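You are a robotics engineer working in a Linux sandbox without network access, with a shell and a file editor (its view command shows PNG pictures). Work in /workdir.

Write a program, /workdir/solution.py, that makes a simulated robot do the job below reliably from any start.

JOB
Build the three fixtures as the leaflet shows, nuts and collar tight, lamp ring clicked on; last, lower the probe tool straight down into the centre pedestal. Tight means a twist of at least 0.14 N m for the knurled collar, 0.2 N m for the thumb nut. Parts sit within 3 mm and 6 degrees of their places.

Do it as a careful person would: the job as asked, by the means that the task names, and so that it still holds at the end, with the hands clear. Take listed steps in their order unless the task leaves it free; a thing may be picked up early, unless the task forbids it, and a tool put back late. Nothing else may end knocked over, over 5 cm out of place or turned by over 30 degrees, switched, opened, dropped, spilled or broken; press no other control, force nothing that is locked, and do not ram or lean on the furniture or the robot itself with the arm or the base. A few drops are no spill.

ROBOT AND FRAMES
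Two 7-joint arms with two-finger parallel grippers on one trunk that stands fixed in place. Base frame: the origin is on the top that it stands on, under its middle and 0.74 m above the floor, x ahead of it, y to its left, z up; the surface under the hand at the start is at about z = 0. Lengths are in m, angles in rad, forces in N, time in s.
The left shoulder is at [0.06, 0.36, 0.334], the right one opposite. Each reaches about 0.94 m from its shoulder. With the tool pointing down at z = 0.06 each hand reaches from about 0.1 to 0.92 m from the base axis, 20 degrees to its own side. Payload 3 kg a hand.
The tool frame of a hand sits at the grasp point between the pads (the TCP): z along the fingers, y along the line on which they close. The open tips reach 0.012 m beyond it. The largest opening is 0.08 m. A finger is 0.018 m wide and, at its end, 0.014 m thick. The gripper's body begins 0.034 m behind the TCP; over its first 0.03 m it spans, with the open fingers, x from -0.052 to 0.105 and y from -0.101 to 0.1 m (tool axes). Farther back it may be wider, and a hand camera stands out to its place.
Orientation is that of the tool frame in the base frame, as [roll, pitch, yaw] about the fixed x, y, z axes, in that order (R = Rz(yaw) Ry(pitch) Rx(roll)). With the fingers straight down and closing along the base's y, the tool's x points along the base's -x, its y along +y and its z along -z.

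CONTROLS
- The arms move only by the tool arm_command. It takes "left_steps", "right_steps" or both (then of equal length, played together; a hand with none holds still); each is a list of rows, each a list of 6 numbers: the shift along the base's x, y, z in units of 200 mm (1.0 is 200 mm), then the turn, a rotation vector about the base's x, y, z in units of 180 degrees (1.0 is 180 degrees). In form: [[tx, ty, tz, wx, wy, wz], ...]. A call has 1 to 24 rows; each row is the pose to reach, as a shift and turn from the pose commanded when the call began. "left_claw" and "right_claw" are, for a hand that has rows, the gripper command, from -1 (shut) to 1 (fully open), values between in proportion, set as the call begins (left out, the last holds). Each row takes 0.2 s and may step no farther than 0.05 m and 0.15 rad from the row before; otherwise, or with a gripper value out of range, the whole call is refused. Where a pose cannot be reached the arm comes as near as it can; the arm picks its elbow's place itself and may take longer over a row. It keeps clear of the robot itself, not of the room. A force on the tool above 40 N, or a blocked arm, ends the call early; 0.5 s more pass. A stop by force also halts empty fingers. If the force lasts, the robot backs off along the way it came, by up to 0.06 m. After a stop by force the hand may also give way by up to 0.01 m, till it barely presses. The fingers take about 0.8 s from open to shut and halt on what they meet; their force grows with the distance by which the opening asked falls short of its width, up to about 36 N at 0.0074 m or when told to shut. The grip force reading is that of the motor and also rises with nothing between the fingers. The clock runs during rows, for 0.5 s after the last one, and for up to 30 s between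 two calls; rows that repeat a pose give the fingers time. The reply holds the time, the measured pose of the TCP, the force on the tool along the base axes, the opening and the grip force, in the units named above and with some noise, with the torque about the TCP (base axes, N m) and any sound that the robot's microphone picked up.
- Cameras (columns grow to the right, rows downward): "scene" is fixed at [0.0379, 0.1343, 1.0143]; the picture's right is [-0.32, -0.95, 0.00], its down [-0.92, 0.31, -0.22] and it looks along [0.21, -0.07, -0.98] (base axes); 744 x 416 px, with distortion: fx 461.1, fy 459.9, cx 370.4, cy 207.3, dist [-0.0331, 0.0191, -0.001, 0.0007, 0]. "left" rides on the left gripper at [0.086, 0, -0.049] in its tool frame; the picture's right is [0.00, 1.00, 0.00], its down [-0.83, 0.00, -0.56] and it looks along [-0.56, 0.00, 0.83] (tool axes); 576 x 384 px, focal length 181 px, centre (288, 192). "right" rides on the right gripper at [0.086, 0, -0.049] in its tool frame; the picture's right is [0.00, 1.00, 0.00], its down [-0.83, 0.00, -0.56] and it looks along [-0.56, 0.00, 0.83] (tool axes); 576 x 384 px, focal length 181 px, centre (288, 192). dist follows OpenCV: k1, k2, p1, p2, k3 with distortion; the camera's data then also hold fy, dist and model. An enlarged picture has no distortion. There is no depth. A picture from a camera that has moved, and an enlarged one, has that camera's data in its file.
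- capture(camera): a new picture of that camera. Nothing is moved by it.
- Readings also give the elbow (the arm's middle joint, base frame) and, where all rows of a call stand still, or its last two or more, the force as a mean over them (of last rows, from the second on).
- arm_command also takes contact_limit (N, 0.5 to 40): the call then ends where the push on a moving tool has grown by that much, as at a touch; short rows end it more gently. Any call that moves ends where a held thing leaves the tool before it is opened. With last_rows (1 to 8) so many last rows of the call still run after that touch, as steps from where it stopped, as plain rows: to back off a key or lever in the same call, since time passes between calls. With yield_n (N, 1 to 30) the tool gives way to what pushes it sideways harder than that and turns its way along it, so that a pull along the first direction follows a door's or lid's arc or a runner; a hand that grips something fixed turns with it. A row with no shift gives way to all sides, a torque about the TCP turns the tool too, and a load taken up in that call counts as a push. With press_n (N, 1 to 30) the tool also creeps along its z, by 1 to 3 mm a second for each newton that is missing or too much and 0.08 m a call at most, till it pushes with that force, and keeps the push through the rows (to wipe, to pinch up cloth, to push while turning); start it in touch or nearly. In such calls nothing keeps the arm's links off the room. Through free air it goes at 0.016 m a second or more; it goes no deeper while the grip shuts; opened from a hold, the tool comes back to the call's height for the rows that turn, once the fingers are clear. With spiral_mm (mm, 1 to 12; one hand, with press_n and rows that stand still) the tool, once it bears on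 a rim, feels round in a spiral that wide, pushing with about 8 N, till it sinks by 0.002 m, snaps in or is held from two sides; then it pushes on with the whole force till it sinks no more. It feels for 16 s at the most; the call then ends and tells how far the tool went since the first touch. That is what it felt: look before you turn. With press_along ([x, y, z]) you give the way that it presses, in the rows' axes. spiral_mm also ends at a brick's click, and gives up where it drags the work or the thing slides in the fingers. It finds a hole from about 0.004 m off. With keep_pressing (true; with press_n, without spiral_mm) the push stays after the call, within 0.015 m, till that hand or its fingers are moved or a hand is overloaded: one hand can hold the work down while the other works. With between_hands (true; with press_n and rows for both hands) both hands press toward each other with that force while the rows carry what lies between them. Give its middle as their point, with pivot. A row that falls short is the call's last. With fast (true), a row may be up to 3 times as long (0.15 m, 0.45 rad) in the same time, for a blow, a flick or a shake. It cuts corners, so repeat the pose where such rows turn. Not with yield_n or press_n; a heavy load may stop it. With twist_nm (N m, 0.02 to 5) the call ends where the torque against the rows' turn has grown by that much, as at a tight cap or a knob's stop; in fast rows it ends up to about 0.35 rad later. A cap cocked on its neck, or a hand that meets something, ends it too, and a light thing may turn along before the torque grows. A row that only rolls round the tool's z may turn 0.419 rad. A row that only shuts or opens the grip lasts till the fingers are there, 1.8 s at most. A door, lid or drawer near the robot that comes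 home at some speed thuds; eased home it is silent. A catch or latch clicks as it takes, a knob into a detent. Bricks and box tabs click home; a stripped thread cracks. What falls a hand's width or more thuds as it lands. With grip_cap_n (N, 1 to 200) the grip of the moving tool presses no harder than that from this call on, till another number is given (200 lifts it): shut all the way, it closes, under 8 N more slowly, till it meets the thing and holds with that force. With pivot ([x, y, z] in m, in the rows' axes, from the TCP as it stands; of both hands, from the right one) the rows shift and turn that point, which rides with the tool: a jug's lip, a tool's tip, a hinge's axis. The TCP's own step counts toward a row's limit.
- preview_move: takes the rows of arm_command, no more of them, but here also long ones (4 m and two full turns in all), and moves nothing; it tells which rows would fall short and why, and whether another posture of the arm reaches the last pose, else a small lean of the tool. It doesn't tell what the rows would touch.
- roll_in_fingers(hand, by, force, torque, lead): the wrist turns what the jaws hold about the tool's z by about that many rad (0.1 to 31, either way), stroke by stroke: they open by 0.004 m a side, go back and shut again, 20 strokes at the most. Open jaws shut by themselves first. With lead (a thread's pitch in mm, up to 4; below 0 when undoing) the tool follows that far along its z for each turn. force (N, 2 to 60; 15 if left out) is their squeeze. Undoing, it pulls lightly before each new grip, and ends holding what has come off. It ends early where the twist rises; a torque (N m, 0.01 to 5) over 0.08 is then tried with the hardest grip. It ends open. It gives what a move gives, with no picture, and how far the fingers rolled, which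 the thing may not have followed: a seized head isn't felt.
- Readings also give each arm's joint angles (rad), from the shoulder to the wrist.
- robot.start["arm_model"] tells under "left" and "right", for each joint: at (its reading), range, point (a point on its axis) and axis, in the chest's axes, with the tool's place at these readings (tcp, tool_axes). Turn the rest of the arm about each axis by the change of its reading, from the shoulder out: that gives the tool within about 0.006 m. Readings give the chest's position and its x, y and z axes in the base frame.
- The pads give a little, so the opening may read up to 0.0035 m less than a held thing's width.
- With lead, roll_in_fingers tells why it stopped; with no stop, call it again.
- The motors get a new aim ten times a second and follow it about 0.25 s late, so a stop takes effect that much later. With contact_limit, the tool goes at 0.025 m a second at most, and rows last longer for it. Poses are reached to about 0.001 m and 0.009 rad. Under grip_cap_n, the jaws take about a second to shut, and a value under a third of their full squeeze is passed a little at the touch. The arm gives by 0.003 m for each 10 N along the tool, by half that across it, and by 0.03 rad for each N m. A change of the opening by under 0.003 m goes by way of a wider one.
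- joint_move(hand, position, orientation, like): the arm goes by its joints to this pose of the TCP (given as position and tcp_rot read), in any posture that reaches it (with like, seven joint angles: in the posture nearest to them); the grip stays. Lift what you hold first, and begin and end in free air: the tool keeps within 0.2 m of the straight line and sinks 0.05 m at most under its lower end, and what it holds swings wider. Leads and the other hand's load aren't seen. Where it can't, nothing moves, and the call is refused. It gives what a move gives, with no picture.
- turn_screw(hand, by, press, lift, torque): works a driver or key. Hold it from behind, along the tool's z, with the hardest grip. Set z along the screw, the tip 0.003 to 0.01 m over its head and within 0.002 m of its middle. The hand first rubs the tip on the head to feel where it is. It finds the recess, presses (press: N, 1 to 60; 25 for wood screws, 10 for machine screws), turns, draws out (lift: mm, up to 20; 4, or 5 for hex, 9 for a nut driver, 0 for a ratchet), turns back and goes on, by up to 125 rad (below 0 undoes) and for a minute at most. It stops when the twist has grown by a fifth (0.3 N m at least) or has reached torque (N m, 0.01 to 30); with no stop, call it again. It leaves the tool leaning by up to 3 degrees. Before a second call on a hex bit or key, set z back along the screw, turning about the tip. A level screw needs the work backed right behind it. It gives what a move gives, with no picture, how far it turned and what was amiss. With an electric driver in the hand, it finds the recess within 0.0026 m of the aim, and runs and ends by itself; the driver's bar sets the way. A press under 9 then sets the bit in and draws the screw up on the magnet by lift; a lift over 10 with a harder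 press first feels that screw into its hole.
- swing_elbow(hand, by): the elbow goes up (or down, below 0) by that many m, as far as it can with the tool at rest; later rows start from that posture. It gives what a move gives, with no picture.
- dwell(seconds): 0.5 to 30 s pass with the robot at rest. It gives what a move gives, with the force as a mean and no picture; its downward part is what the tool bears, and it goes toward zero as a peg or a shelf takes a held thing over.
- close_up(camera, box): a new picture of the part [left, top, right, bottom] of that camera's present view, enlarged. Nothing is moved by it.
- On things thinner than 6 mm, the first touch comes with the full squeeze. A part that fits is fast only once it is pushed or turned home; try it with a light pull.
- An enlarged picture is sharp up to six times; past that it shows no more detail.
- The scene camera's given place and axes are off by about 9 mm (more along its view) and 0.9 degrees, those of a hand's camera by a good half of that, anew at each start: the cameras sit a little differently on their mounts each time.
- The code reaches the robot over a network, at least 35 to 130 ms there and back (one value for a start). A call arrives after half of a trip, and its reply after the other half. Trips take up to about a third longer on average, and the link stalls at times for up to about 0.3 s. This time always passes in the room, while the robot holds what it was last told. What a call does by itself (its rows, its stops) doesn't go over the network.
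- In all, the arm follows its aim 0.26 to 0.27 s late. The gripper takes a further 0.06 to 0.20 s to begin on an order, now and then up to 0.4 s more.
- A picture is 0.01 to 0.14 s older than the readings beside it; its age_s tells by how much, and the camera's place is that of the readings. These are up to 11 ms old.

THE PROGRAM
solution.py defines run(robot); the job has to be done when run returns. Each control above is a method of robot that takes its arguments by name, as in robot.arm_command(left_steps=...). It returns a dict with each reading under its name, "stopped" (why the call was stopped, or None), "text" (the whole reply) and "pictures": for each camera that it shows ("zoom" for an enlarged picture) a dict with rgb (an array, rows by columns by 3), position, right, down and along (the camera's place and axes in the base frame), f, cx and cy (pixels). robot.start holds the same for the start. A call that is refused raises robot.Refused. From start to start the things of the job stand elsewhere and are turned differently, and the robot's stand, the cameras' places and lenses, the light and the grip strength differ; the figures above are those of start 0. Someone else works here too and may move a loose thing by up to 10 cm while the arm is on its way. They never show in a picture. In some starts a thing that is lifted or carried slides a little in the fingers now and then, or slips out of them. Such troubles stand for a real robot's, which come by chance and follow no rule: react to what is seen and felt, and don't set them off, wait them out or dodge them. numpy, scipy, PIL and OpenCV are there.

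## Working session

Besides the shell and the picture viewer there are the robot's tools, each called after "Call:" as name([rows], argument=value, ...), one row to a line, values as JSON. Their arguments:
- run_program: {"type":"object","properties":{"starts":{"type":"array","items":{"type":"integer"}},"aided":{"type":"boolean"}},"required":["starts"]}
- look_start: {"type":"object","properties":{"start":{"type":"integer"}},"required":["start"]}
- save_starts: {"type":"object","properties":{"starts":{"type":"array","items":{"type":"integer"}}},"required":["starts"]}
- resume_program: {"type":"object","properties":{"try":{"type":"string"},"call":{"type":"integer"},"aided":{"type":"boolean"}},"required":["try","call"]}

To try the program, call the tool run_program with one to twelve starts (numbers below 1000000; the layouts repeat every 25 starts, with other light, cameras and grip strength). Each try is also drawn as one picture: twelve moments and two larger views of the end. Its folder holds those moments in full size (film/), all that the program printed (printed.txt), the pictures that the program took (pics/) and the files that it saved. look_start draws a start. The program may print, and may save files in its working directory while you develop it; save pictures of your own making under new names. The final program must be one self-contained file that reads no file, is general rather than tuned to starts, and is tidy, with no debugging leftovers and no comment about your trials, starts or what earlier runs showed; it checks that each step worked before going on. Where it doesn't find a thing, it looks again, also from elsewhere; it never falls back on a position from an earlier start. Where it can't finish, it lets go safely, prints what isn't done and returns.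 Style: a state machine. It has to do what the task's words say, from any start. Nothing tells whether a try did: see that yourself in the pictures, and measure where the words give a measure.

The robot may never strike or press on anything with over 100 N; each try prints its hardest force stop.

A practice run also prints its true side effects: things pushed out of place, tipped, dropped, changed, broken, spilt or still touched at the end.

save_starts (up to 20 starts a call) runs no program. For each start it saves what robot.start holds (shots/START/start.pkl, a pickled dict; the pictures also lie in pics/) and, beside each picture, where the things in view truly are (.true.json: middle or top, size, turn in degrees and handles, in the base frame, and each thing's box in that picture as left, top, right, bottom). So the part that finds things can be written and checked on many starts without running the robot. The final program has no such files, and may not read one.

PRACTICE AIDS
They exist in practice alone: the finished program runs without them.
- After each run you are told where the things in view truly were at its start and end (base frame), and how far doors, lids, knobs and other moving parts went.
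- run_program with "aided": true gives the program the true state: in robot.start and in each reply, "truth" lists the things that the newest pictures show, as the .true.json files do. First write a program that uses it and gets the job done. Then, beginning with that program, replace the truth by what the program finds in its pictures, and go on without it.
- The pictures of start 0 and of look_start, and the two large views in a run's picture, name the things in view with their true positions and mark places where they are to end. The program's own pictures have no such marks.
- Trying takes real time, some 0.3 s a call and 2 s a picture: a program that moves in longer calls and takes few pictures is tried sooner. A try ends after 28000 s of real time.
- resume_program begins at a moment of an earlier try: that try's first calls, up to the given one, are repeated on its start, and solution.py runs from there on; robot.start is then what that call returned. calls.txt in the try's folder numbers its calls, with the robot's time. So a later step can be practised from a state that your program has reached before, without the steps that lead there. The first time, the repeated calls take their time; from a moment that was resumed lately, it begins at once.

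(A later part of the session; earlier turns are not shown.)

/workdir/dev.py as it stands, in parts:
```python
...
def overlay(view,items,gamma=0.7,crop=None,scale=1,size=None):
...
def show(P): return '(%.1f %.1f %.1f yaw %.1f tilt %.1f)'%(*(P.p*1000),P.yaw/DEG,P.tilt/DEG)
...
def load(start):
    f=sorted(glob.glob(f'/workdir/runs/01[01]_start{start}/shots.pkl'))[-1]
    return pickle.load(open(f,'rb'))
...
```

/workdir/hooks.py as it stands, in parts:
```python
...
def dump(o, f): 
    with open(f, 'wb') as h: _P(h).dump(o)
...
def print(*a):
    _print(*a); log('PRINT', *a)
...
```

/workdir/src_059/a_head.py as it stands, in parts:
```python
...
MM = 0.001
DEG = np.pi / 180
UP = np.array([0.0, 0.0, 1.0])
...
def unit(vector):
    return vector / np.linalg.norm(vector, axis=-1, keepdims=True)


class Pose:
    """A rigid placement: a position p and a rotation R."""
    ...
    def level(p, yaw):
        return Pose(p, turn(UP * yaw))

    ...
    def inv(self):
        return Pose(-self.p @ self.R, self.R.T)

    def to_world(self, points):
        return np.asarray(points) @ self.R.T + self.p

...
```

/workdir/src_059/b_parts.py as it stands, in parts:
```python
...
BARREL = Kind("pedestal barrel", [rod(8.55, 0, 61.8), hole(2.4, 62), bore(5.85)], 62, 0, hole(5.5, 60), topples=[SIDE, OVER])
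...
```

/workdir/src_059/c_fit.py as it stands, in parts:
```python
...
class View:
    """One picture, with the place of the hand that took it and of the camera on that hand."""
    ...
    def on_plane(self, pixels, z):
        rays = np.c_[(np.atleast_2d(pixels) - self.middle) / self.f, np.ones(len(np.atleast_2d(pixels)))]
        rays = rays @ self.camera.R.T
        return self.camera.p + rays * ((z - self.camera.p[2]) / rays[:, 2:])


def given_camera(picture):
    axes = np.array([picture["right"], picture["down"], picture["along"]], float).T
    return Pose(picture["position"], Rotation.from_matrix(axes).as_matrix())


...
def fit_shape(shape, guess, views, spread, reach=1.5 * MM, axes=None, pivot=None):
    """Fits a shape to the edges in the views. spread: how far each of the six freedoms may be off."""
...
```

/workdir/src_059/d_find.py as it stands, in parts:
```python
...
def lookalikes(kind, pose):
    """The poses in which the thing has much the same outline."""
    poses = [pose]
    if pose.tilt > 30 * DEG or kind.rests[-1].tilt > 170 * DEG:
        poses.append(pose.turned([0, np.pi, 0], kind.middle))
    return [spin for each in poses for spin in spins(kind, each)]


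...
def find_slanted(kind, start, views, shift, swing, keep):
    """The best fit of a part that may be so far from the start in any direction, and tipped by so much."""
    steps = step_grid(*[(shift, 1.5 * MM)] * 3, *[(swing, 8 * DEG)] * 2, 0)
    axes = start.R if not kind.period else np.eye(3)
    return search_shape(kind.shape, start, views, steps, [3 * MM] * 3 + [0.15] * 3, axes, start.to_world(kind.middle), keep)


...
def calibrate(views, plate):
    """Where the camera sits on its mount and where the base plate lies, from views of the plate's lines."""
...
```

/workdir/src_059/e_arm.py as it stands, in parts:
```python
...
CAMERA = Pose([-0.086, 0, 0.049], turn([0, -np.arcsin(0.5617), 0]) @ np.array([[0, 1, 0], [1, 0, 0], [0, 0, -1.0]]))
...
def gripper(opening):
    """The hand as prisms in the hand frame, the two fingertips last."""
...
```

Call:
run_program(starts=[26,28,29,30])

```text
start 26: the program ran to its end; ended at 1442 s after 732 calls; force stops 0; side effects: none; picture: runs/059_start26/film.png
truly, at the start (base frame, m): rotary base middle [0.2, 0.075, 0.009], turned -86.0 degrees; steel plate middle [0.261, 0.228, 0.003], turned -75.0 degrees; chrome barrel middle [0.405, 0.288, 0.022], turned -90.0 degrees; blue ring middle [0.2, 0.283, 0.005], turned -67.0 degrees; brass core middle [0.405, 0.246, 0.02], turned -90.0 degrees; trial key tool middle [0.405, -0.325, 0.056], turned -90.0 degrees; pedestal block middle [0.208, -0.456, 0.02], turned -70.0 degrees; green cell middle [0.377, 0.412, 0.013], turned -116.0 degrees; spring contact middle [0.405, 0.204, 0.024], turned -90.0 degrees; pedestal barrel middle [0.405, 0.162, 0.035], turned -90.0 degrees; trial probe tool middle [0.405, -0.269, 0.047], turned -90.0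 degrees; nest base middle [0.199, -0.245, 0.006], turned -55.0 degrees; reader housing middle [0.325, -0.344, 0.007], turned -95.0 degrees; trial stylus tool middle [0.405, -0.381, 0.047], turned -90.0 degrees; knurled collar middle [0.315, 0.307, 0.007], turned -80.0 degrees; lamp ring middle [0.386, 0.373, 0.005], turned -93.0 degrees
truly, at the end (base frame, m): rotary base middle [0.31, 0.068, 0.021], turned -90.0 degrees; steel plate middle [0.31, 0.082, 0.027], turned -90.0 degrees; chrome barrel middle [0.31, 0.082, 0.034], turned -89.0 degrees; blue ring middle [0.309, 0.082, 0.034], turned -24.0 degrees; brass core middle [0.309, 0.082, 0.045], turned -91.0 degrees; trial key tool middle [0.31, 0.083, 0.07], turned -90.0 degrees; pedestal block middle [0.321, -0.05, 0.032], turned -90.0 degrees; green cell middle [0.346, -0.05, 0.031], turned -113.0 degrees; spring contact middle [0.31, -0.05, 0.042], turned -90.0 degrees; pedestal barrel middle [0.31, -0.05, 0.063], turned -90.0 degrees; trial probe tool middle [0.309, -0.049, 0.094], turned -90.0 degrees; nest base middle [0.31, -0.172, 0.018], turned -90.0 degrees; reader housing middle [0.309, -0.156, 0.028], turned -90.0 degrees; trial stylus tool middle [0.314, -0.172, 0.057], turned -91.0 degrees; knurled collar middle [0.31, -0.05, 0.053], turned -72.0 degrees; lamp ring middle [0.31, -0.05, 0.092], turned -123.0 degrees
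second thumb nut: it slipped out of the fingers
second thumb nut: the way was blocked
second thumb nut: the way was blocked
pedestal barrel: it slipped out of the fingers
pedestal barrel: it slipped out of the fingers
pedestal barrel: it slipped out of the fingers

start 28: the program ran to its end; ended at 1280 s after 628 calls; force stops 0; side effects: none; picture: runs/059_start28/film.png
truly, at the start (base frame, m): steel plate middle [0.323, 0.257, 0.004], turned -94.0 degrees; chrome barrel middle [0.405, 0.288, 0.022], turned -90.0 degrees; blue ring middle [0.234, 0.194, 0.005], turned -59.0 degrees; brass core middle [0.405, 0.246, 0.02], turned -90.0 degrees; trial key tool middle [0.405, -0.325, 0.056], turned -90.0 degrees; pedestal block middle [0.318, -0.467, 0.02], turned -74.0 degrees; green cell middle [0.422, 0.374, 0.013], turned -102.0 degrees; spring contact middle [0.405, 0.204, 0.024], turned -90.0 degrees; pedestal barrel middle [0.405, 0.162, 0.035], turned -90.0 degrees; trial probe tool middle [0.405, -0.269, 0.047], turned -90.0 degrees; nest base middle [0.249, -0.306, 0.006], turned -98.0 degrees; reader housing middle [0.337, -0.328, 0.007], turned -101.0 degrees; trial stylus tool middle [0.405, -0.381, 0.047], turned -90.0 degrees; knurled collar middle [0.226, 0.26, 0.007], turned -88.0 degrees; lamp ring middle [0.297, 0.406, 0.005], turned -109.0 degrees; thumb nut middle [0.484, 0.379, 0.009], turned -77.0 degrees
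truly, at the end (base frame, m): rotary base middle [0.31, 0.068, 0.021], turned -90.0 degrees; steel plate middle [0.31, 0.082, 0.027], turned -90.0 degrees; chrome barrel middle [0.311, 0.082, 0.034], turned -89.0 degrees; blue ring middle [0.311, 0.083, 0.034], turned -59.0 degrees; brass core middle [0.311, 0.082, 0.045], turned -92.0 degrees; trial key tool middle [0.311, 0.082, 0.07], turned -91.0 degrees; pedestal block middle [0.321, -0.05, 0.032], turned -90.0 degrees; green cell middle [0.346, -0.05, 0.031], turned -101.0 degrees; spring contact middle [0.31, -0.05, 0.042], turned -91.0 degrees; pedestal barrel middle [0.31, -0.05, 0.063], turned -90.0 degrees; trial probe tool middle [0.31, -0.051, 0.094], turned -90.0 degrees; nest base middle [0.31, -0.172, 0.018], turned -90.0 degrees; trial stylus tool middle [0.315, -0.172, 0.057], turned -90.0 degrees; knurled collar middle [0.31, -0.05, 0.053], turned -129.0 degrees; lamp ring middle [0.31, -0.05, 0.092], turned -95.0 degrees; thumb nut middle [0.31, 0.036, 0.033], turned -129.0 degrees
green cell: it is not where it was

start 29: the program ran to its end; ended at 1531 s after 680 calls; force stops 0; side effects: none; picture: runs/059_start29/film.png
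truly, at the start (base frame, m): rotary base middle [0.119, 0.115, 0.009], turned -112.0 degrees; steel plate middle [0.268, 0.174, 0.003], turned -99.0 degrees; chrome barrel middle [0.405, 0.288, 0.022], turned -90.0 degrees; blue ring middle [0.209, 0.294, 0.005], turned -80.0 degrees; brass core middle [0.405, 0.246, 0.02], turned -90.0 degrees; trial key tool middle [0.405, -0.325, 0.056], turned -90.0 degrees; pedestal block middle [0.249, -0.383, 0.02], turned -83.0 degrees; green cell middle [0.44, 0.406, 0.013], turned -119.0 degrees; spring contact middle [0.405, 0.204, 0.024], turned -90.0 degrees; pedestal barrel middle [0.405, 0.162, 0.035], turned -90.0 degrees; trial probe tool middle [0.405, -0.269, 0.047], turned -90.0 degrees; nest base middle [0.215, -0.254, 0.006], turned -66.0 degrees; reader housing middle [0.329, -0.321, 0.007], turned -92.0 degrees; trial stylus tool middle [0.405, -0.381, 0.047], turned -90.0 degrees; knurled collar middle [0.325, 0.305, 0.007], turned -64.0 degrees; lamp ring middle [0.223, 0.348, 0.005], turned -56.0 degrees
truly, at the end (base frame, m): rotary base middle [0.31, 0.068, 0.021], turned -90.0 degrees; steel plate middle [0.31, 0.082, 0.027], turned -90.0 degrees; chrome barrel middle [0.31, 0.082, 0.034], turned -90.0 degrees; blue ring middle [0.31, 0.081, 0.034], turned -33.0 degrees; brass core middle [0.31, 0.082, 0.045], turned -91.0 degrees; trial key tool middle [0.405, -0.325, 0.056], turned -90.0 degrees; pedestal block middle [0.321, -0.05, 0.032], turned -90.0 degrees; green cell middle [0.346, -0.05, 0.031], turned -119.0 degrees; spring contact middle [0.31, -0.05, 0.042], turned -23.0 degrees; pedestal barrel middle [0.305, 0.004, 0.021], turned -113.0 degrees; trial probe tool middle [0.406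, -0.268, 0.047], turned -97.0 degrees; nest base middle [0.31, -0.172, 0.018], turned -90.0 degrees; reader housing middle [0.329, -0.321, 0.007], turned -92.0 degrees; trial stylus tool middle [0.405, -0.381, 0.047], turned -90.0 degrees; knurled collar middle [0.325, 0.305, 0.007], turned -64.0 degrees; lamp ring middle [0.223, 0.348, 0.005], turned -56.0 degrees
rotary base: it slipped out of the fingers
nest base: it slipped out of the fingers
pedestal barrel: it slipped out of the fingers
pedestal barrel: it did not go in
pedestal barrel: it did not go in
pedestal barrel: it did not go in
pedestal barrel: it did not go in
pedestal barrel: it did not go in
pedestal barrel: it did not go in
pedestal barrel: it did not go in
pedestal barrel: it did not go in
pedestal barrel: it did not go in
pedestal barrel: it did not go in
pedestal barrel: it did not go in
Stopped at the pedestal barrel: it did not go in.
Not done: pedestal barrel, knurled collar, lamp ring, reader housing, key tool, stylus tool, probe tool

start 30: the program ran to its end; ended at 1262 s after 612 calls; force stops 0; side effects: none; picture: runs/059_start30/film.png
truly, at the start (base frame, m): rotary base middle [0.251, 0.222, 0.009], turned -98.0 degrees; steel plate middle [0.326, 0.179, 0.009], turned -56.0 degrees; chrome barrel middle [0.405, 0.288, 0.022], turned -90.0 degrees; blue ring middle [0.181, 0.248, 0.005], turned -110.0 degrees; brass core middle [0.405, 0.246, 0.02], turned -90.0 degrees; trial key tool middle [0.405, -0.325, 0.056], turned -90.0 degrees; pedestal block middle [0.314, -0.455, 0.02], turned -116.0 degrees; green cell middle [0.298, 0.307, 0.013], turned -64.0 degrees; spring contact middle [0.405, 0.204, 0.024], turned -90.0 degrees; pedestal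 barrel middle [0.405, 0.162, 0.035], turned -90.0 degrees; trial probe tool middle [0.405, -0.269, 0.047], turned -90.0 degrees; nest base middle [0.181, -0.207, 0.006], turned -82.0 degrees; reader housing middle [0.296, -0.298, 0.007], turned -102.0 degrees; trial stylus tool middle [0.405, -0.381, 0.047], turned -90.0 degrees; knurled collar middle [0.339, 0.34, 0.007], turned -97.0 degrees; lamp ring middle [0.305, 0.418, 0.005], turned -95.0 degrees
truly, at the end (base frame, m): rotary base middle [0.31, 0.068, 0.021], turned -90.0 degrees; steel plate middle [0.31, 0.082, 0.027], turned -90.0 degrees; chrome barrel middle [0.31, 0.082, 0.034], turned -78.0 degrees; blue ring middle [0.311, 0.082, 0.034], turned -51.0 degrees; brass core middle [0.311, 0.083, 0.045], turned -90.0 degrees; trial key tool middle [0.311, 0.082, 0.07], turned -90.0 degrees; pedestal block middle [0.321, -0.05, 0.032], turned -90.0 degrees; green cell middle [0.346, -0.049, 0.031], turned -123.0 degrees; spring contact middle [0.31, -0.05, 0.042], turned -101.0 degrees; pedestal barrel middle [0.31, -0.05, 0.063], turned -118.0 degrees; trial probe tool middle [0.311, -0.05, 0.094], turned -91.0 degrees; nest base middle [0.31, -0.172, 0.018], turned -90.0 degrees; reader housing middle [0.31, -0.156, 0.028], turned -90.0 degrees; trial stylus tool middle [0.315, -0.172, 0.057], turned -90.0 degrees; knurled collar middle [0.31, -0.05, 0.053], turned -99.0 degrees; lamp ring middle [0.31, -0.05, 0.092], turned -169.0 degrees
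pedestal block: it slipped out of the fingers
```

```bash
cd /workdir; cat > pv.py <<'E'
import cv2,numpy as np,glob,json,os,sys
d=sys.argv[1]+'/pics/'
fs=sorted(glob.glob(d+'*_zoom.png'),key=lambda f:int(os.path.basename(f).split('_')[0]))
out=[]
for f in fs:
    j=json.load(open(f[:-4]+'.json')); p=np.array(j['position']); 
    n=int(os.path.basename(f).split('_')[0])
    out.append((n,f,p))
sel=[o for o in out if o[2][2]<0.28][-int(sys.argv[2]):]
ims=[]
for n,f,p in sel:
    im=cv2.resize(cv2.imread(f)[::-1,::-1],(330,220)); cv2.putText(im,'%d %.0f,%.0f,%.0f'%(n,*(p*1000)),(2,14),0,0.5,(0,255,255),1); ims.append(im)
while len(ims)%6: ims.append(np.zeros_like(ims[0]))
cv2.imwrite('v/a.png',np.vstack([np.hstack(ims[i:i+6]) for i in range(0,len(ims),6)]))
E
python3 pv.py runs/059_start29 24; sed -n '/    def grasp/,/    def insert/p' src/g_job.py | cut -c1-200; tail -190 runs/059_start29/calls.txt | awk '{printf "%s:%s:%s ", $1,int($2),substr($4,1,5)}'
```

```text
    def grasp(self):
        arm, grip, pose = self.arm, self.chosen.grip, self.scene[self.part]
        problem = self.close_on(arm, pose * grip.pose, grip)
        if problem:
            self.back_off(arm, grip)
            self.unreachable.append((arm, pose * grip.pose))
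            return self.retry(problem, State.INSPECT)
        self.held = grip.pose.inv().shifted(arm.pose.to_local((pose * grip.pose).p) * [1, 0, 1])
        if self.step.thread and self.seated(pose, self.step.thread):
            return State.SCREW if self.step.twist else State.CLICK
        return State.CARRY

    def carry(self):
        path = self.delivery(self.chosen, self.held.inv())
        if self.travel(self.arm, *path) or not self.holding():
            return State.RECOVER
        if self.chosen.purpose is Purpose.FETCH:
            self.arm.touch(path[-1].shifted(UP * 0.3 * MM), 3)
        return {Purpose.SEAT: State.ALIGN, Purpose.FETCH: State.RELEASE, Purpose.PASS: State.TAKE}[self.chosen.purpose]

    def take(self):
        """The other hand takes the part by its top, and the first lets go."""
        part, giver, sequel = self.part, self.arm, self.chosen.sequel
        taker, grip, guess = sequel.arm, sequel.grip, self.arm.pose * self.held
        if self.travel(taker, guess * grip.pose * STAND_OFF, guess * grip.pose, opening=grip.width + CLEARANCE):
            self.park(taker)
            return State.RECOVER
        views = [self.sight(arm, (part, guess), margin=10 * MM) for arm in self.arms]
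        views = [view.behind(other.blockers) for view, other in zip(views, views[::-1])]
        pose = self.in_both_views(guess, views).pose
        problem = self.close_on(taker, pose * grip.pose, grip) if self.holding() else "it is gone"
        loser = taker if problem else giver
        if not problem:
            self.held = grip.pose.inv().shifted(taker.pose.to_local((pose * grip.pose).p) * [1, 0, 1])
        self.back_off(loser, grip if problem else self.chosen.grip, STAND_OFF)
        self.chosen = self.chosen if problem else sequel
        self.park(loser)
        return State.RECOVER if problem or not self.holding() else State.CARRY

    def recover(self):
        """After a carry that went wrong: takes the part back, or looks for it if it has left the fingers."""
        arm, origin = self.arm, self.scene[self.part]
        if self.holding():
            self.unreachable.append((arm, origin * self.chosen.grip.pose))
            self.chosen = self.chosen._replace(goal=origin, purpose=Purpose.FETCH)
            return self.retry("the way was blocked", State.CARRY)
        centre, self.held = (arm.pose * self.held).p, None
        arm.move(arm.pose * HOVER, speed=0.1)
        return self.retry("it slipped out of the fingers", self.seek(centre))

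    # ------------------------------------------------------------ putting it in

    def align(self):
        """Measures the held part and its host in one picture."""
        step, arm, goal = self.step, self.arm, self.chosen.goal
        host = self.scene[step.host]
        on_plate = step.host is BASE_PLATE
        view = self.sight(arm, (self.part, arm.pose * self.held), (self.part, goal) if on_plate else (step.host, host))
        held = self.in_hand(view)
        self.held = view.hand.inv() * held.pose
        if not on_plate:
            fit = self.refine(step.host, host, [view], 2 * MM if step.host is CORE else MM, [(held.pose, self.part.shape)])
            if fit.support > LIKELY:
                self.scene[step.host] = fit.pose
        skew = wrap(self.scene[step.host].yaw - self.scene[BASE_PLATE].yaw, np.pi)
        self.skew = skew if step.host is CORE and abs(skew) > 2.5 * DEG else 0.0
        self.chosen = self.chosen._replace(goal=Pose(self.scene.seat(step).p, goal.R))
        return State.INSERT

    def height(self):
        """How far the held part is above its goal."""
        return (self.arm.pose * self.held).p[2] - self.chosen.goal.p[2]

    def insert(self):
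491:998:arm_c 492:999:arm_c 493:999:previ 494:1001:arm_c 495:1002:arm_c 496:1004:joint 497:1006:arm_c 498:1006:close 499:1006:close 500:1007:close 501:1007:close 502:1012:joint 503:1014:arm_c 504:1014:close 505:1016:joint 506:1018:joint 507:1019:arm_c 508:1022:joint 509:1025:joint 510:1027:arm_c 511:1027:close 512:1036:arm_c 513:1039:joint 514:1041:joint 515:1042:arm_c 516:1045:joint 517:1047:joint 518:1047:previ 519:1048:arm_c 520:1048:close 521:1050:arm_c 522:1052:arm_c 523:1054:arm_c 524:1055:arm_c 525:1056:previ 526:1058:arm_c 527:1058:previ 528:1059:arm_c 529:1061:arm_c 530:1062:arm_c 531:1064:arm_c 532:1064:close 533:1069:joint 534:1069:previ 535:1070:arm_c 536:1070:close 537:1072:arm_c 538:1074:arm_c 539:1075:arm_c 540:1076:arm_c 541:1077:previ 542:1077:arm_c 543:1077:previ 544:1079:arm_c 545:1081:arm_c 546:1082:arm_c 547:1083:arm_c 548:1083:close 549:1088:joint 550:1090:joint 551:1092:arm_c 552:1095:joint 553:1098:joint 554:1098:previ 555:1100:arm_c 556:1100:close 557:1103:arm_c 558:1104:arm_c 559:1106:arm_c 560:1107:arm_c 561:1109:arm_c 562:1109:previ 563:1112:arm_c 564:1112:previ 565:1113:arm_c 566:1115:joint 567:1117:joint 568:1117:previ 569:1119:arm_c 570:1119:close 571:1119:close 572:1121:arm_c 573:1123:arm_c 574:1124:arm_c 575:1125:arm_c 576:1127:arm_c 577:1129:joint 578:1132:joint 579:1133:arm_c 580:1134:arm_c 581:1134:previ 582:1137:arm_c 583:1137:previ 584:1138:arm_c 585:1138:close 586:1140:arm_c 587:1142:arm_c 588:1159:arm_c 589:1160:arm_c 590:1160:close 591:1162:arm_c 592:1163:arm_c 593:1165:arm_c 594:1166:arm_c 595:1168:arm_c 596:1185:arm_c 597:1187:arm_c 598:1187:close 599:1188:arm_c 600:1190:arm_c 601:1191:arm_c 602:1193:arm_c 603:1194:arm_c 604:1211:arm_c 605:1228:arm_c 606:1229:arm_c 607:1230:close 608:1231:arm_c 609:1233:arm_c 610:1234:arm_c 611:1235:arm_c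 612:1237:arm_c 613:1254:arm_c 614:1271:arm_c 615:1272:arm_c 616:1273:close 617:1274:arm_c 618:1275:arm_c 619:1277:arm_c 620:1278:arm_c 621:1280:arm_c 622:1297:arm_c 623:1314:arm_c 624:1315:arm_c 625:1315:close 626:1317:arm_c 627:1318:arm_c 628:1320:arm_c 629:1321:arm_c 630:1322:arm_c 631:1340:arm_c 632:1356:arm_c 633:1358:arm_c 634:1358:close 635:1360:arm_c 636:1361:arm_c 637:1362:arm_c 638:1364:arm_c 639:1365:arm_c 640:1383:arm_c 641:1384:arm_c 642:1384:close 643:1386:arm_c 644:1387:arm_c 645:1389:arm_c 646:1390:arm_c 647:1392:arm_c 648:1409:arm_c 649:1410:arm_c 650:1411:close 651:1412:arm_c 652:1413:arm_c 653:1415:arm_c 654:1416:arm_c 655:1418:arm_c 656:1435:arm_c 657:1452:arm_c 658:1453:arm_c 659:1453:close 660:1455:arm_c 661:1456:arm_c 662:1458:arm_c 663:1459:arm_c 664:1460:arm_c 665:1478:arm_c 666:1494:arm_c 667:1496:arm_c 668:1496:close 669:1498:arm_c 670:1499:arm_c 671:1500:arm_c 672:1502:arm_c 673:1503:arm_c 674:1521:arm_c 675:1522:arm_c 676:1524:arm_c 677:1526:arm_c 678:1528:joint 679:1530:joint 680:1531:arm_c 
```

View /workdir/v/a.png

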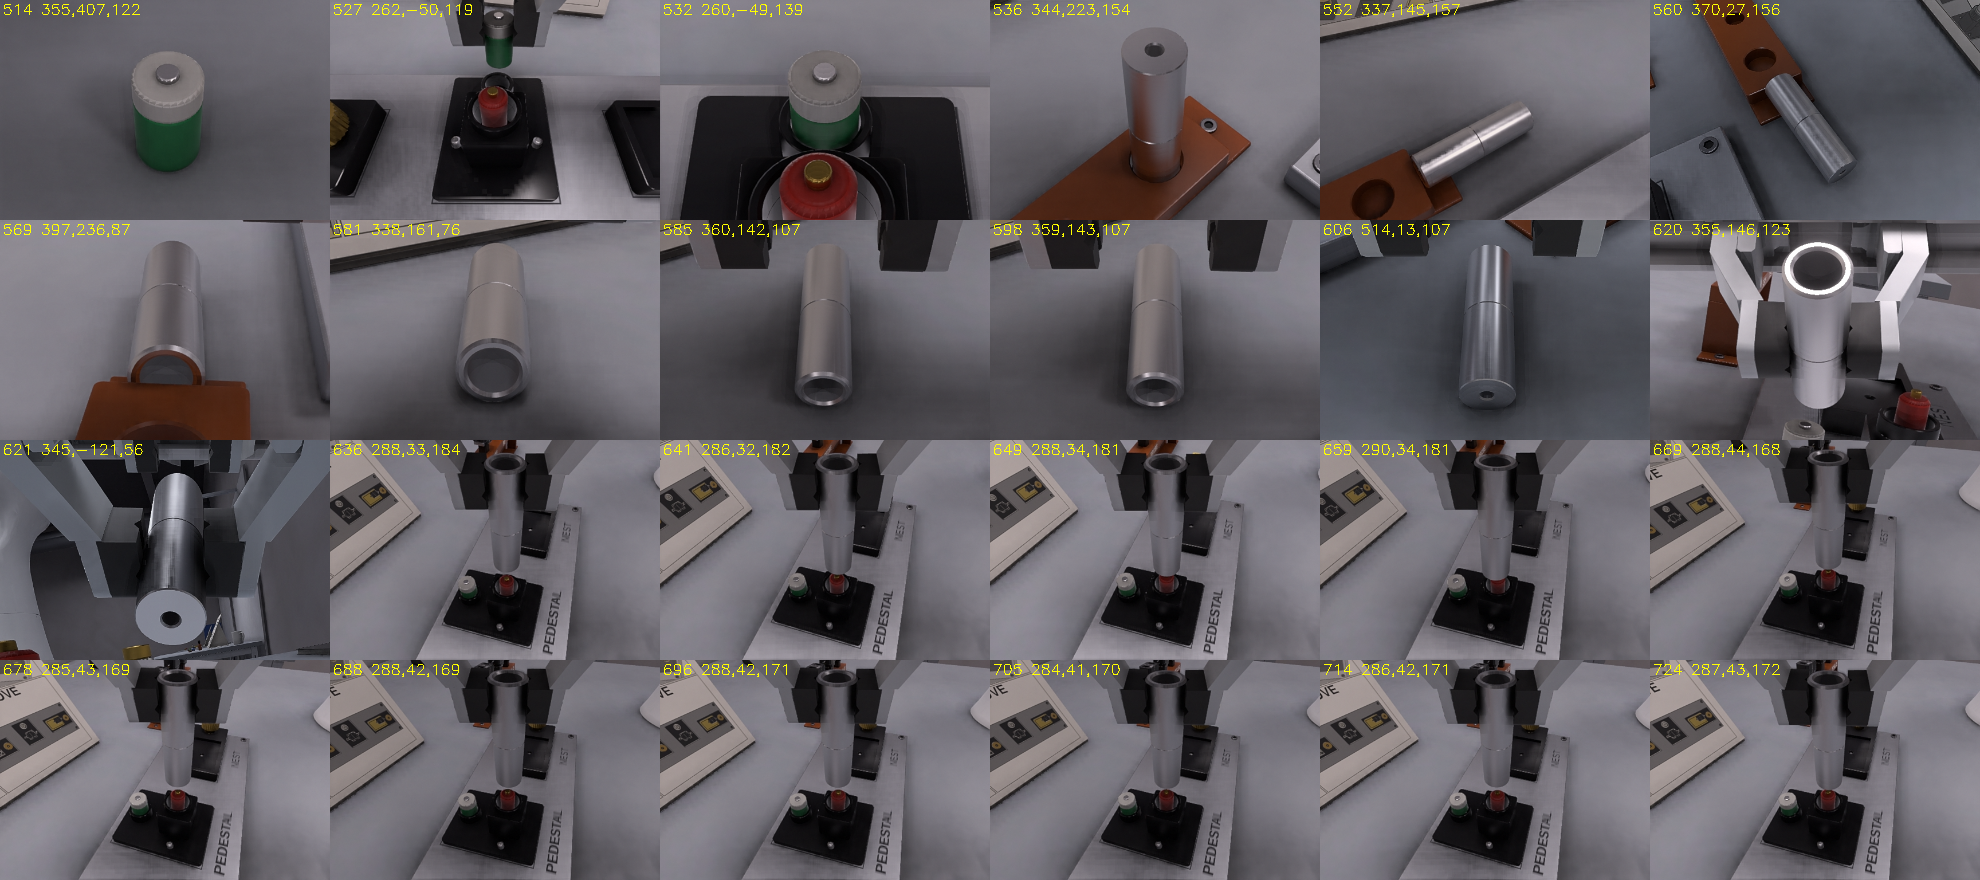

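```bash
cd /workdir && cat > t21.py <<'E'
from dev import *
import sys,time,re
def pic(f):
    p=json.load(open(f[:-4]+'.json')); p['rgb']=np.array(Image.open(f).convert('RGB')); return p
def V(f,mount=CAMERA,o=0.08):
    p=pic(f); hand=given_camera(p)*CAMERA.inv(); return View(p,hand,mount,[(hand,gripper(o))])
d='runs/059_start29'
if not os.path.exists('/tmp/m29.pkl'):
    fs=sorted(glob.glob(d+'/pics/0[0-9][0-9]_*.png'))
    P=Pose.level((0.31,-0.05,0),-90*DEG)
    cal=[f for f in fs if 'zoom' in f and abs(json.load(open(f[:-4]+'.json'))['cy']-283.6)<0.5 and abs(json.load(open(f[:-4]+'.json'))['cx']-288)<0.5]
    M=[calibrate([V(f) for f in c],P)[0] for c in (cal[:5],cal[5:10])]
    pickle.dump([(m.p,m.R) for m in M],open('/tmp/m29.pkl','wb'))
M=[Pose(*m) for m in pickle.load(open('/tmp/m29.pkl','rb'))]
def W(i,o=0.048): return V(d+'/pics/%d_zoom.png'%i,M[i in (560,606,621)],o)
K=BARREL
def lying(v,a,b):
    A,B=(v.on_plane(np.array([576-x*576/330,384-y*384/220]),8.5*MM)[0] for x,y in (a,b))
    z=unit(B-A); x=unit(np.cross(z,UP)); R=np.c_[x,np.cross(z,x),z]
    return Pose((A+B)/2-z*31*MM,R)
ims=[]
if __name__=='__main__':
  for i,a,b,o in ((552,(100,168),(202,114),.048),(560,(126,82),(192,167),.048),(581,(163,152),(166,36),.025),(585,(164,169),(168,30),.025),(598,(165,169),(168,30),.025),(606,(167,174),(172,28),.025)):
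    v=W(i,o); g=lying(v,a,b)
    f=find_slanted(K,g,[v],6*MM,8*DEG,4)
    r=[]
    for p in lookalikes(K,f.pose):
        e=fit_shape(K.shape,p,[v],[2*MM,2*MM,.15*MM,.003,.003,.05],1.2*MM,pivot=p.to_world(K.middle)); r.append('%.2f n%d ev%.1f'%(e.support,e.count,e.evidence)); ims.append(overlay(v,[(K.shape,e.pose)],crop=15,size=(300,400)))
    print(i,show(f.pose),r)
  S=Image.new('RGB',(1800,800))
  for k,im in enumerate(ims): S.paste(im,(k//2*300,k%2*400))
  S.save('v/a.png')
E
python3 t21.py; grep -n -E "^def (hole|bore|pocket|rod)" -A4 src/a_head.py | cut -c1-170; grep -n -E "^(CHROME|CORE|CONTACT|CELL|STEEL) =" -A3 src/b_parts.py | cut -c1-200; grep -n "^def merit" -A16 src/d_find.py | cut -c1-200; grep -n "^def find_tumbled" -A26 src/d_find.py | cut -c1-200
```

```text
552 (409.5 139.2 7.7 yaw -177.2 tilt 89.4) ['0.84 n392 ev181.2', '0.86 n355 ev168.9']
560 (408.5 139.9 11.0 yaw -176.3 tilt 92.9) ['0.97 n354 ev208.0', '0.87 n391 ev193.0']
581 (418.8 94.6 8.6 yaw -130.2 tilt 90.4) ['0.88 n383 ev190.9', '0.83 n342 ev152.3']
585 (419.4 94.3 7.7 yaw -129.9 tilt 90.4) ['0.90 n388 ev201.2', '0.85 n349 ev163.0']
598 (417.1 95.4 8.1 yaw -129.9 tilt 90.4) ['0.89 n389 ev199.8', '0.85 n349 ev162.6']
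606 (465.0 57.2 7.6 yaw 50.4 tilt 90.0) ['0.85 n389 ev181.2', '0.95 n349 ev200.0']
128:def rod(radius, low, high, u=0, v=0, kind="solid"):
129-    return Prism(kind, u, v, radius, radius, radius, low, high)
130-
131-
132:def hole(radius, z, u=0, v=0):
133-    return Prism("rim", u, v, radius, radius, radius, z, z)
134-
135-
136:def bore(radius, u=0, v=0):
137-    return Prism("under", u, v, radius, radius, radius, 0, 0)
138-
139-
140:def pocket(half_u, half_v, corner, z, u=0, v=0, kind="rim"):
141-    return Prism(kind, u, v, half_u, half_v, corner, z, z)
142-
143-
144-def bodies(shape):
84:STEEL = Kind("steel plate", [
85-    box(21.8, 18.85, 2, 0, 4.9), hole(10.85, 4.9), hole(2.8, 4.9, -16, 12), hole(2.8, 4.9, 16, -12),
86-    bore(10.85), bore(2.8, -16, 12), bore(2.8, 16, -12)], 4.9, 180, pocket(18, 15, 8, 4), topples=[OVER])
87-NUTS = [Kind(name, [rod(12.2, 7, 16.9), hole(3.25, 16.9), rod(7.45, 0, 7), bore(4.2)], 16.9, 0, hole(8, 15), BRASS, [(57, 0), SIDE, OVER])
--
92:CELL = Kind("green cell", [rod(7.1, 17.5, 23.4), rod(2.1, 23.4, 24.8), rod(7.1, 0, 17.5), bore(6.6)],
93-            23.4, 0, hole(3, 22), topples=[SIDE], coat=(-0.75, -0.42))
94:CHROME = Kind("chrome barrel", [rod(9.9, 12.3, 35.3), hole(8.2, 36), hole(7.15, 35.2), rod(9.9, 1, 12.3), bore(9),
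95-                                rod(8.7, 0, 1, kind="bulk")],
96-              36, 0, hole(8.5, 35), topples=[SIDE, OVER])
97:CORE = Kind("brass core", [rod(8.9, 23.6, 30.8), pocket(1.75, 4.5, 0, 30.8), rod(6.85, 0.9, 23.6), bore(6.1),
98-                           rod(5.8, 0, 1, kind="bulk")], 30.8, 180, hole(6.5, 29), BRASS, [(85, 0), OVER])
99:CONTACT = Kind("spring contact", [rod(5.4, 0.9, 36.7), rod(1.75, 36.7, 40.1), bore(4.6), rod(4.3, 0, 1, kind="bulk")],
100-               37, 0, hole(3.5, 25), RED, [SIDE])
101-BARREL = Kind("pedestal barrel", [rod(8.55, 0, 61.8), hole(2.4, 62), bore(5.85)], 62, 0, hole(5.5, 60), topples=[SIDE, OVER])
102-PROBE = Kind("probe tool", [
236:def merit(kind, fit, views):
237-    """The fit's support, and on top the share in which its outline agrees with what is strange round it."""
238-    shares = []
239-    for view in views:
240-        outline, around = view.silhouette(fit.pose, kind.shape), np.zeros(view.known.shape, np.uint8)
241-        pixel, depth = view.project(fit.pose.to_world(kind.middle))
242-        if view.inside(pixel):
243-            cv2.circle(around, np.round(pixel).astype(int).tolist(), round(1.6 * kind.reach * view.f / depth), 1, -1)
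244-            either = (around * (view.strange > 0)).sum() + (view.strange[outline] < 0).sum() + 0.2 * outline.sum()
245-            shares.append((view.strange[outline] > 0).sum() / max(either, 1))
246-    return fit.support + (np.mean(shares) if shares else 0)
247-
248-
249-def find_tumbled(kind, middle, views):
250-    """The best fit of a part that lies in any way, with its middle near this point."""
251-    steps, tried = step_grid(*[(18 * MM, kind.reach / 8)] * 3, 0, 0, 0), []
252-    for attitude in kind.attitudes((20 if kind.period else 15) * DEG):
249:def find_tumbled(kind, middle, views):
250-    """The best fit of a part that lies in any way, with its middle near this point."""
251-    steps, tried = step_grid(*[(18 * MM, kind.reach / 8)] * 3, 0, 0, 0), []
252-    for attitude in kind.attitudes((20 if kind.period else 15) * DEG):
253-        pose = attitude.shifted(middle)
254-        above = steps[steps[:, 2] > -kind.lowest(pose) - 4 * MM]
255-        if len(above):
256-            inner = pose.to_world(kind.middle + 0.85 * (kind.skin[::len(kind.skin) // 40] - kind.middle))
257-            scores = scan_scores(kind.shape, pose, views, above, np.eye(3), middle, kind.reach / 18)
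258-            scores += 0.3 * sum(shifted_samples(view.strange, view, inner, above[:, :3]).mean(1) for view in views)
259-            tried.append((scores.max(), pose.shifted(above[scores.argmax(), :3])))
260-    starts = sorted(tried, key=lambda entry: -entry[0])[:16]
261-    return max((find_slanted(kind, start, views, 3 * MM, 8 * DEG, 1) for _, start in starts), key=lambda fit: merit(kind, fit, views))
262-
263-
264-def find_rack(kind, views, zone, things):
265-    """The best fit of a rack together with what it holds, or None."""
266-    shape = kind.shape + [prism for part, u, z in SLOTS.get(kind, ()) for prism in moved(part.shape, u, z)]
267-    steps = step_grid((27 * MM, 1.5 * MM), (18 * MM, 1.5 * MM), 0, 0, 0, (3 * DEG, 1.5 * DEG))
268-    starts = plausible(kind, candidates(kind, views, zone), views, things, 0.25)
269-    fits = [search_shape(shape, start * Pose.level((0, 0, 0), yaw), views, steps,
270-                         [3 * MM, 3 * MM, 0.2 * MM, 0.002, 0.002, 0.05], start.R, keep=1)
271-            for start in islice(starts, 2) for yaw in ((0, np.pi) if kind in SLOTS else (0,))]
272-    return max((fit for fit in fits if fit.support > 0.4 and not clashes(kind, fit.pose, things)), key=lambda fit: fit.support, default=None)
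273-
274-
275-# How far the base plate may seem to be off in a view of a camera that is not yet calibrated.
```

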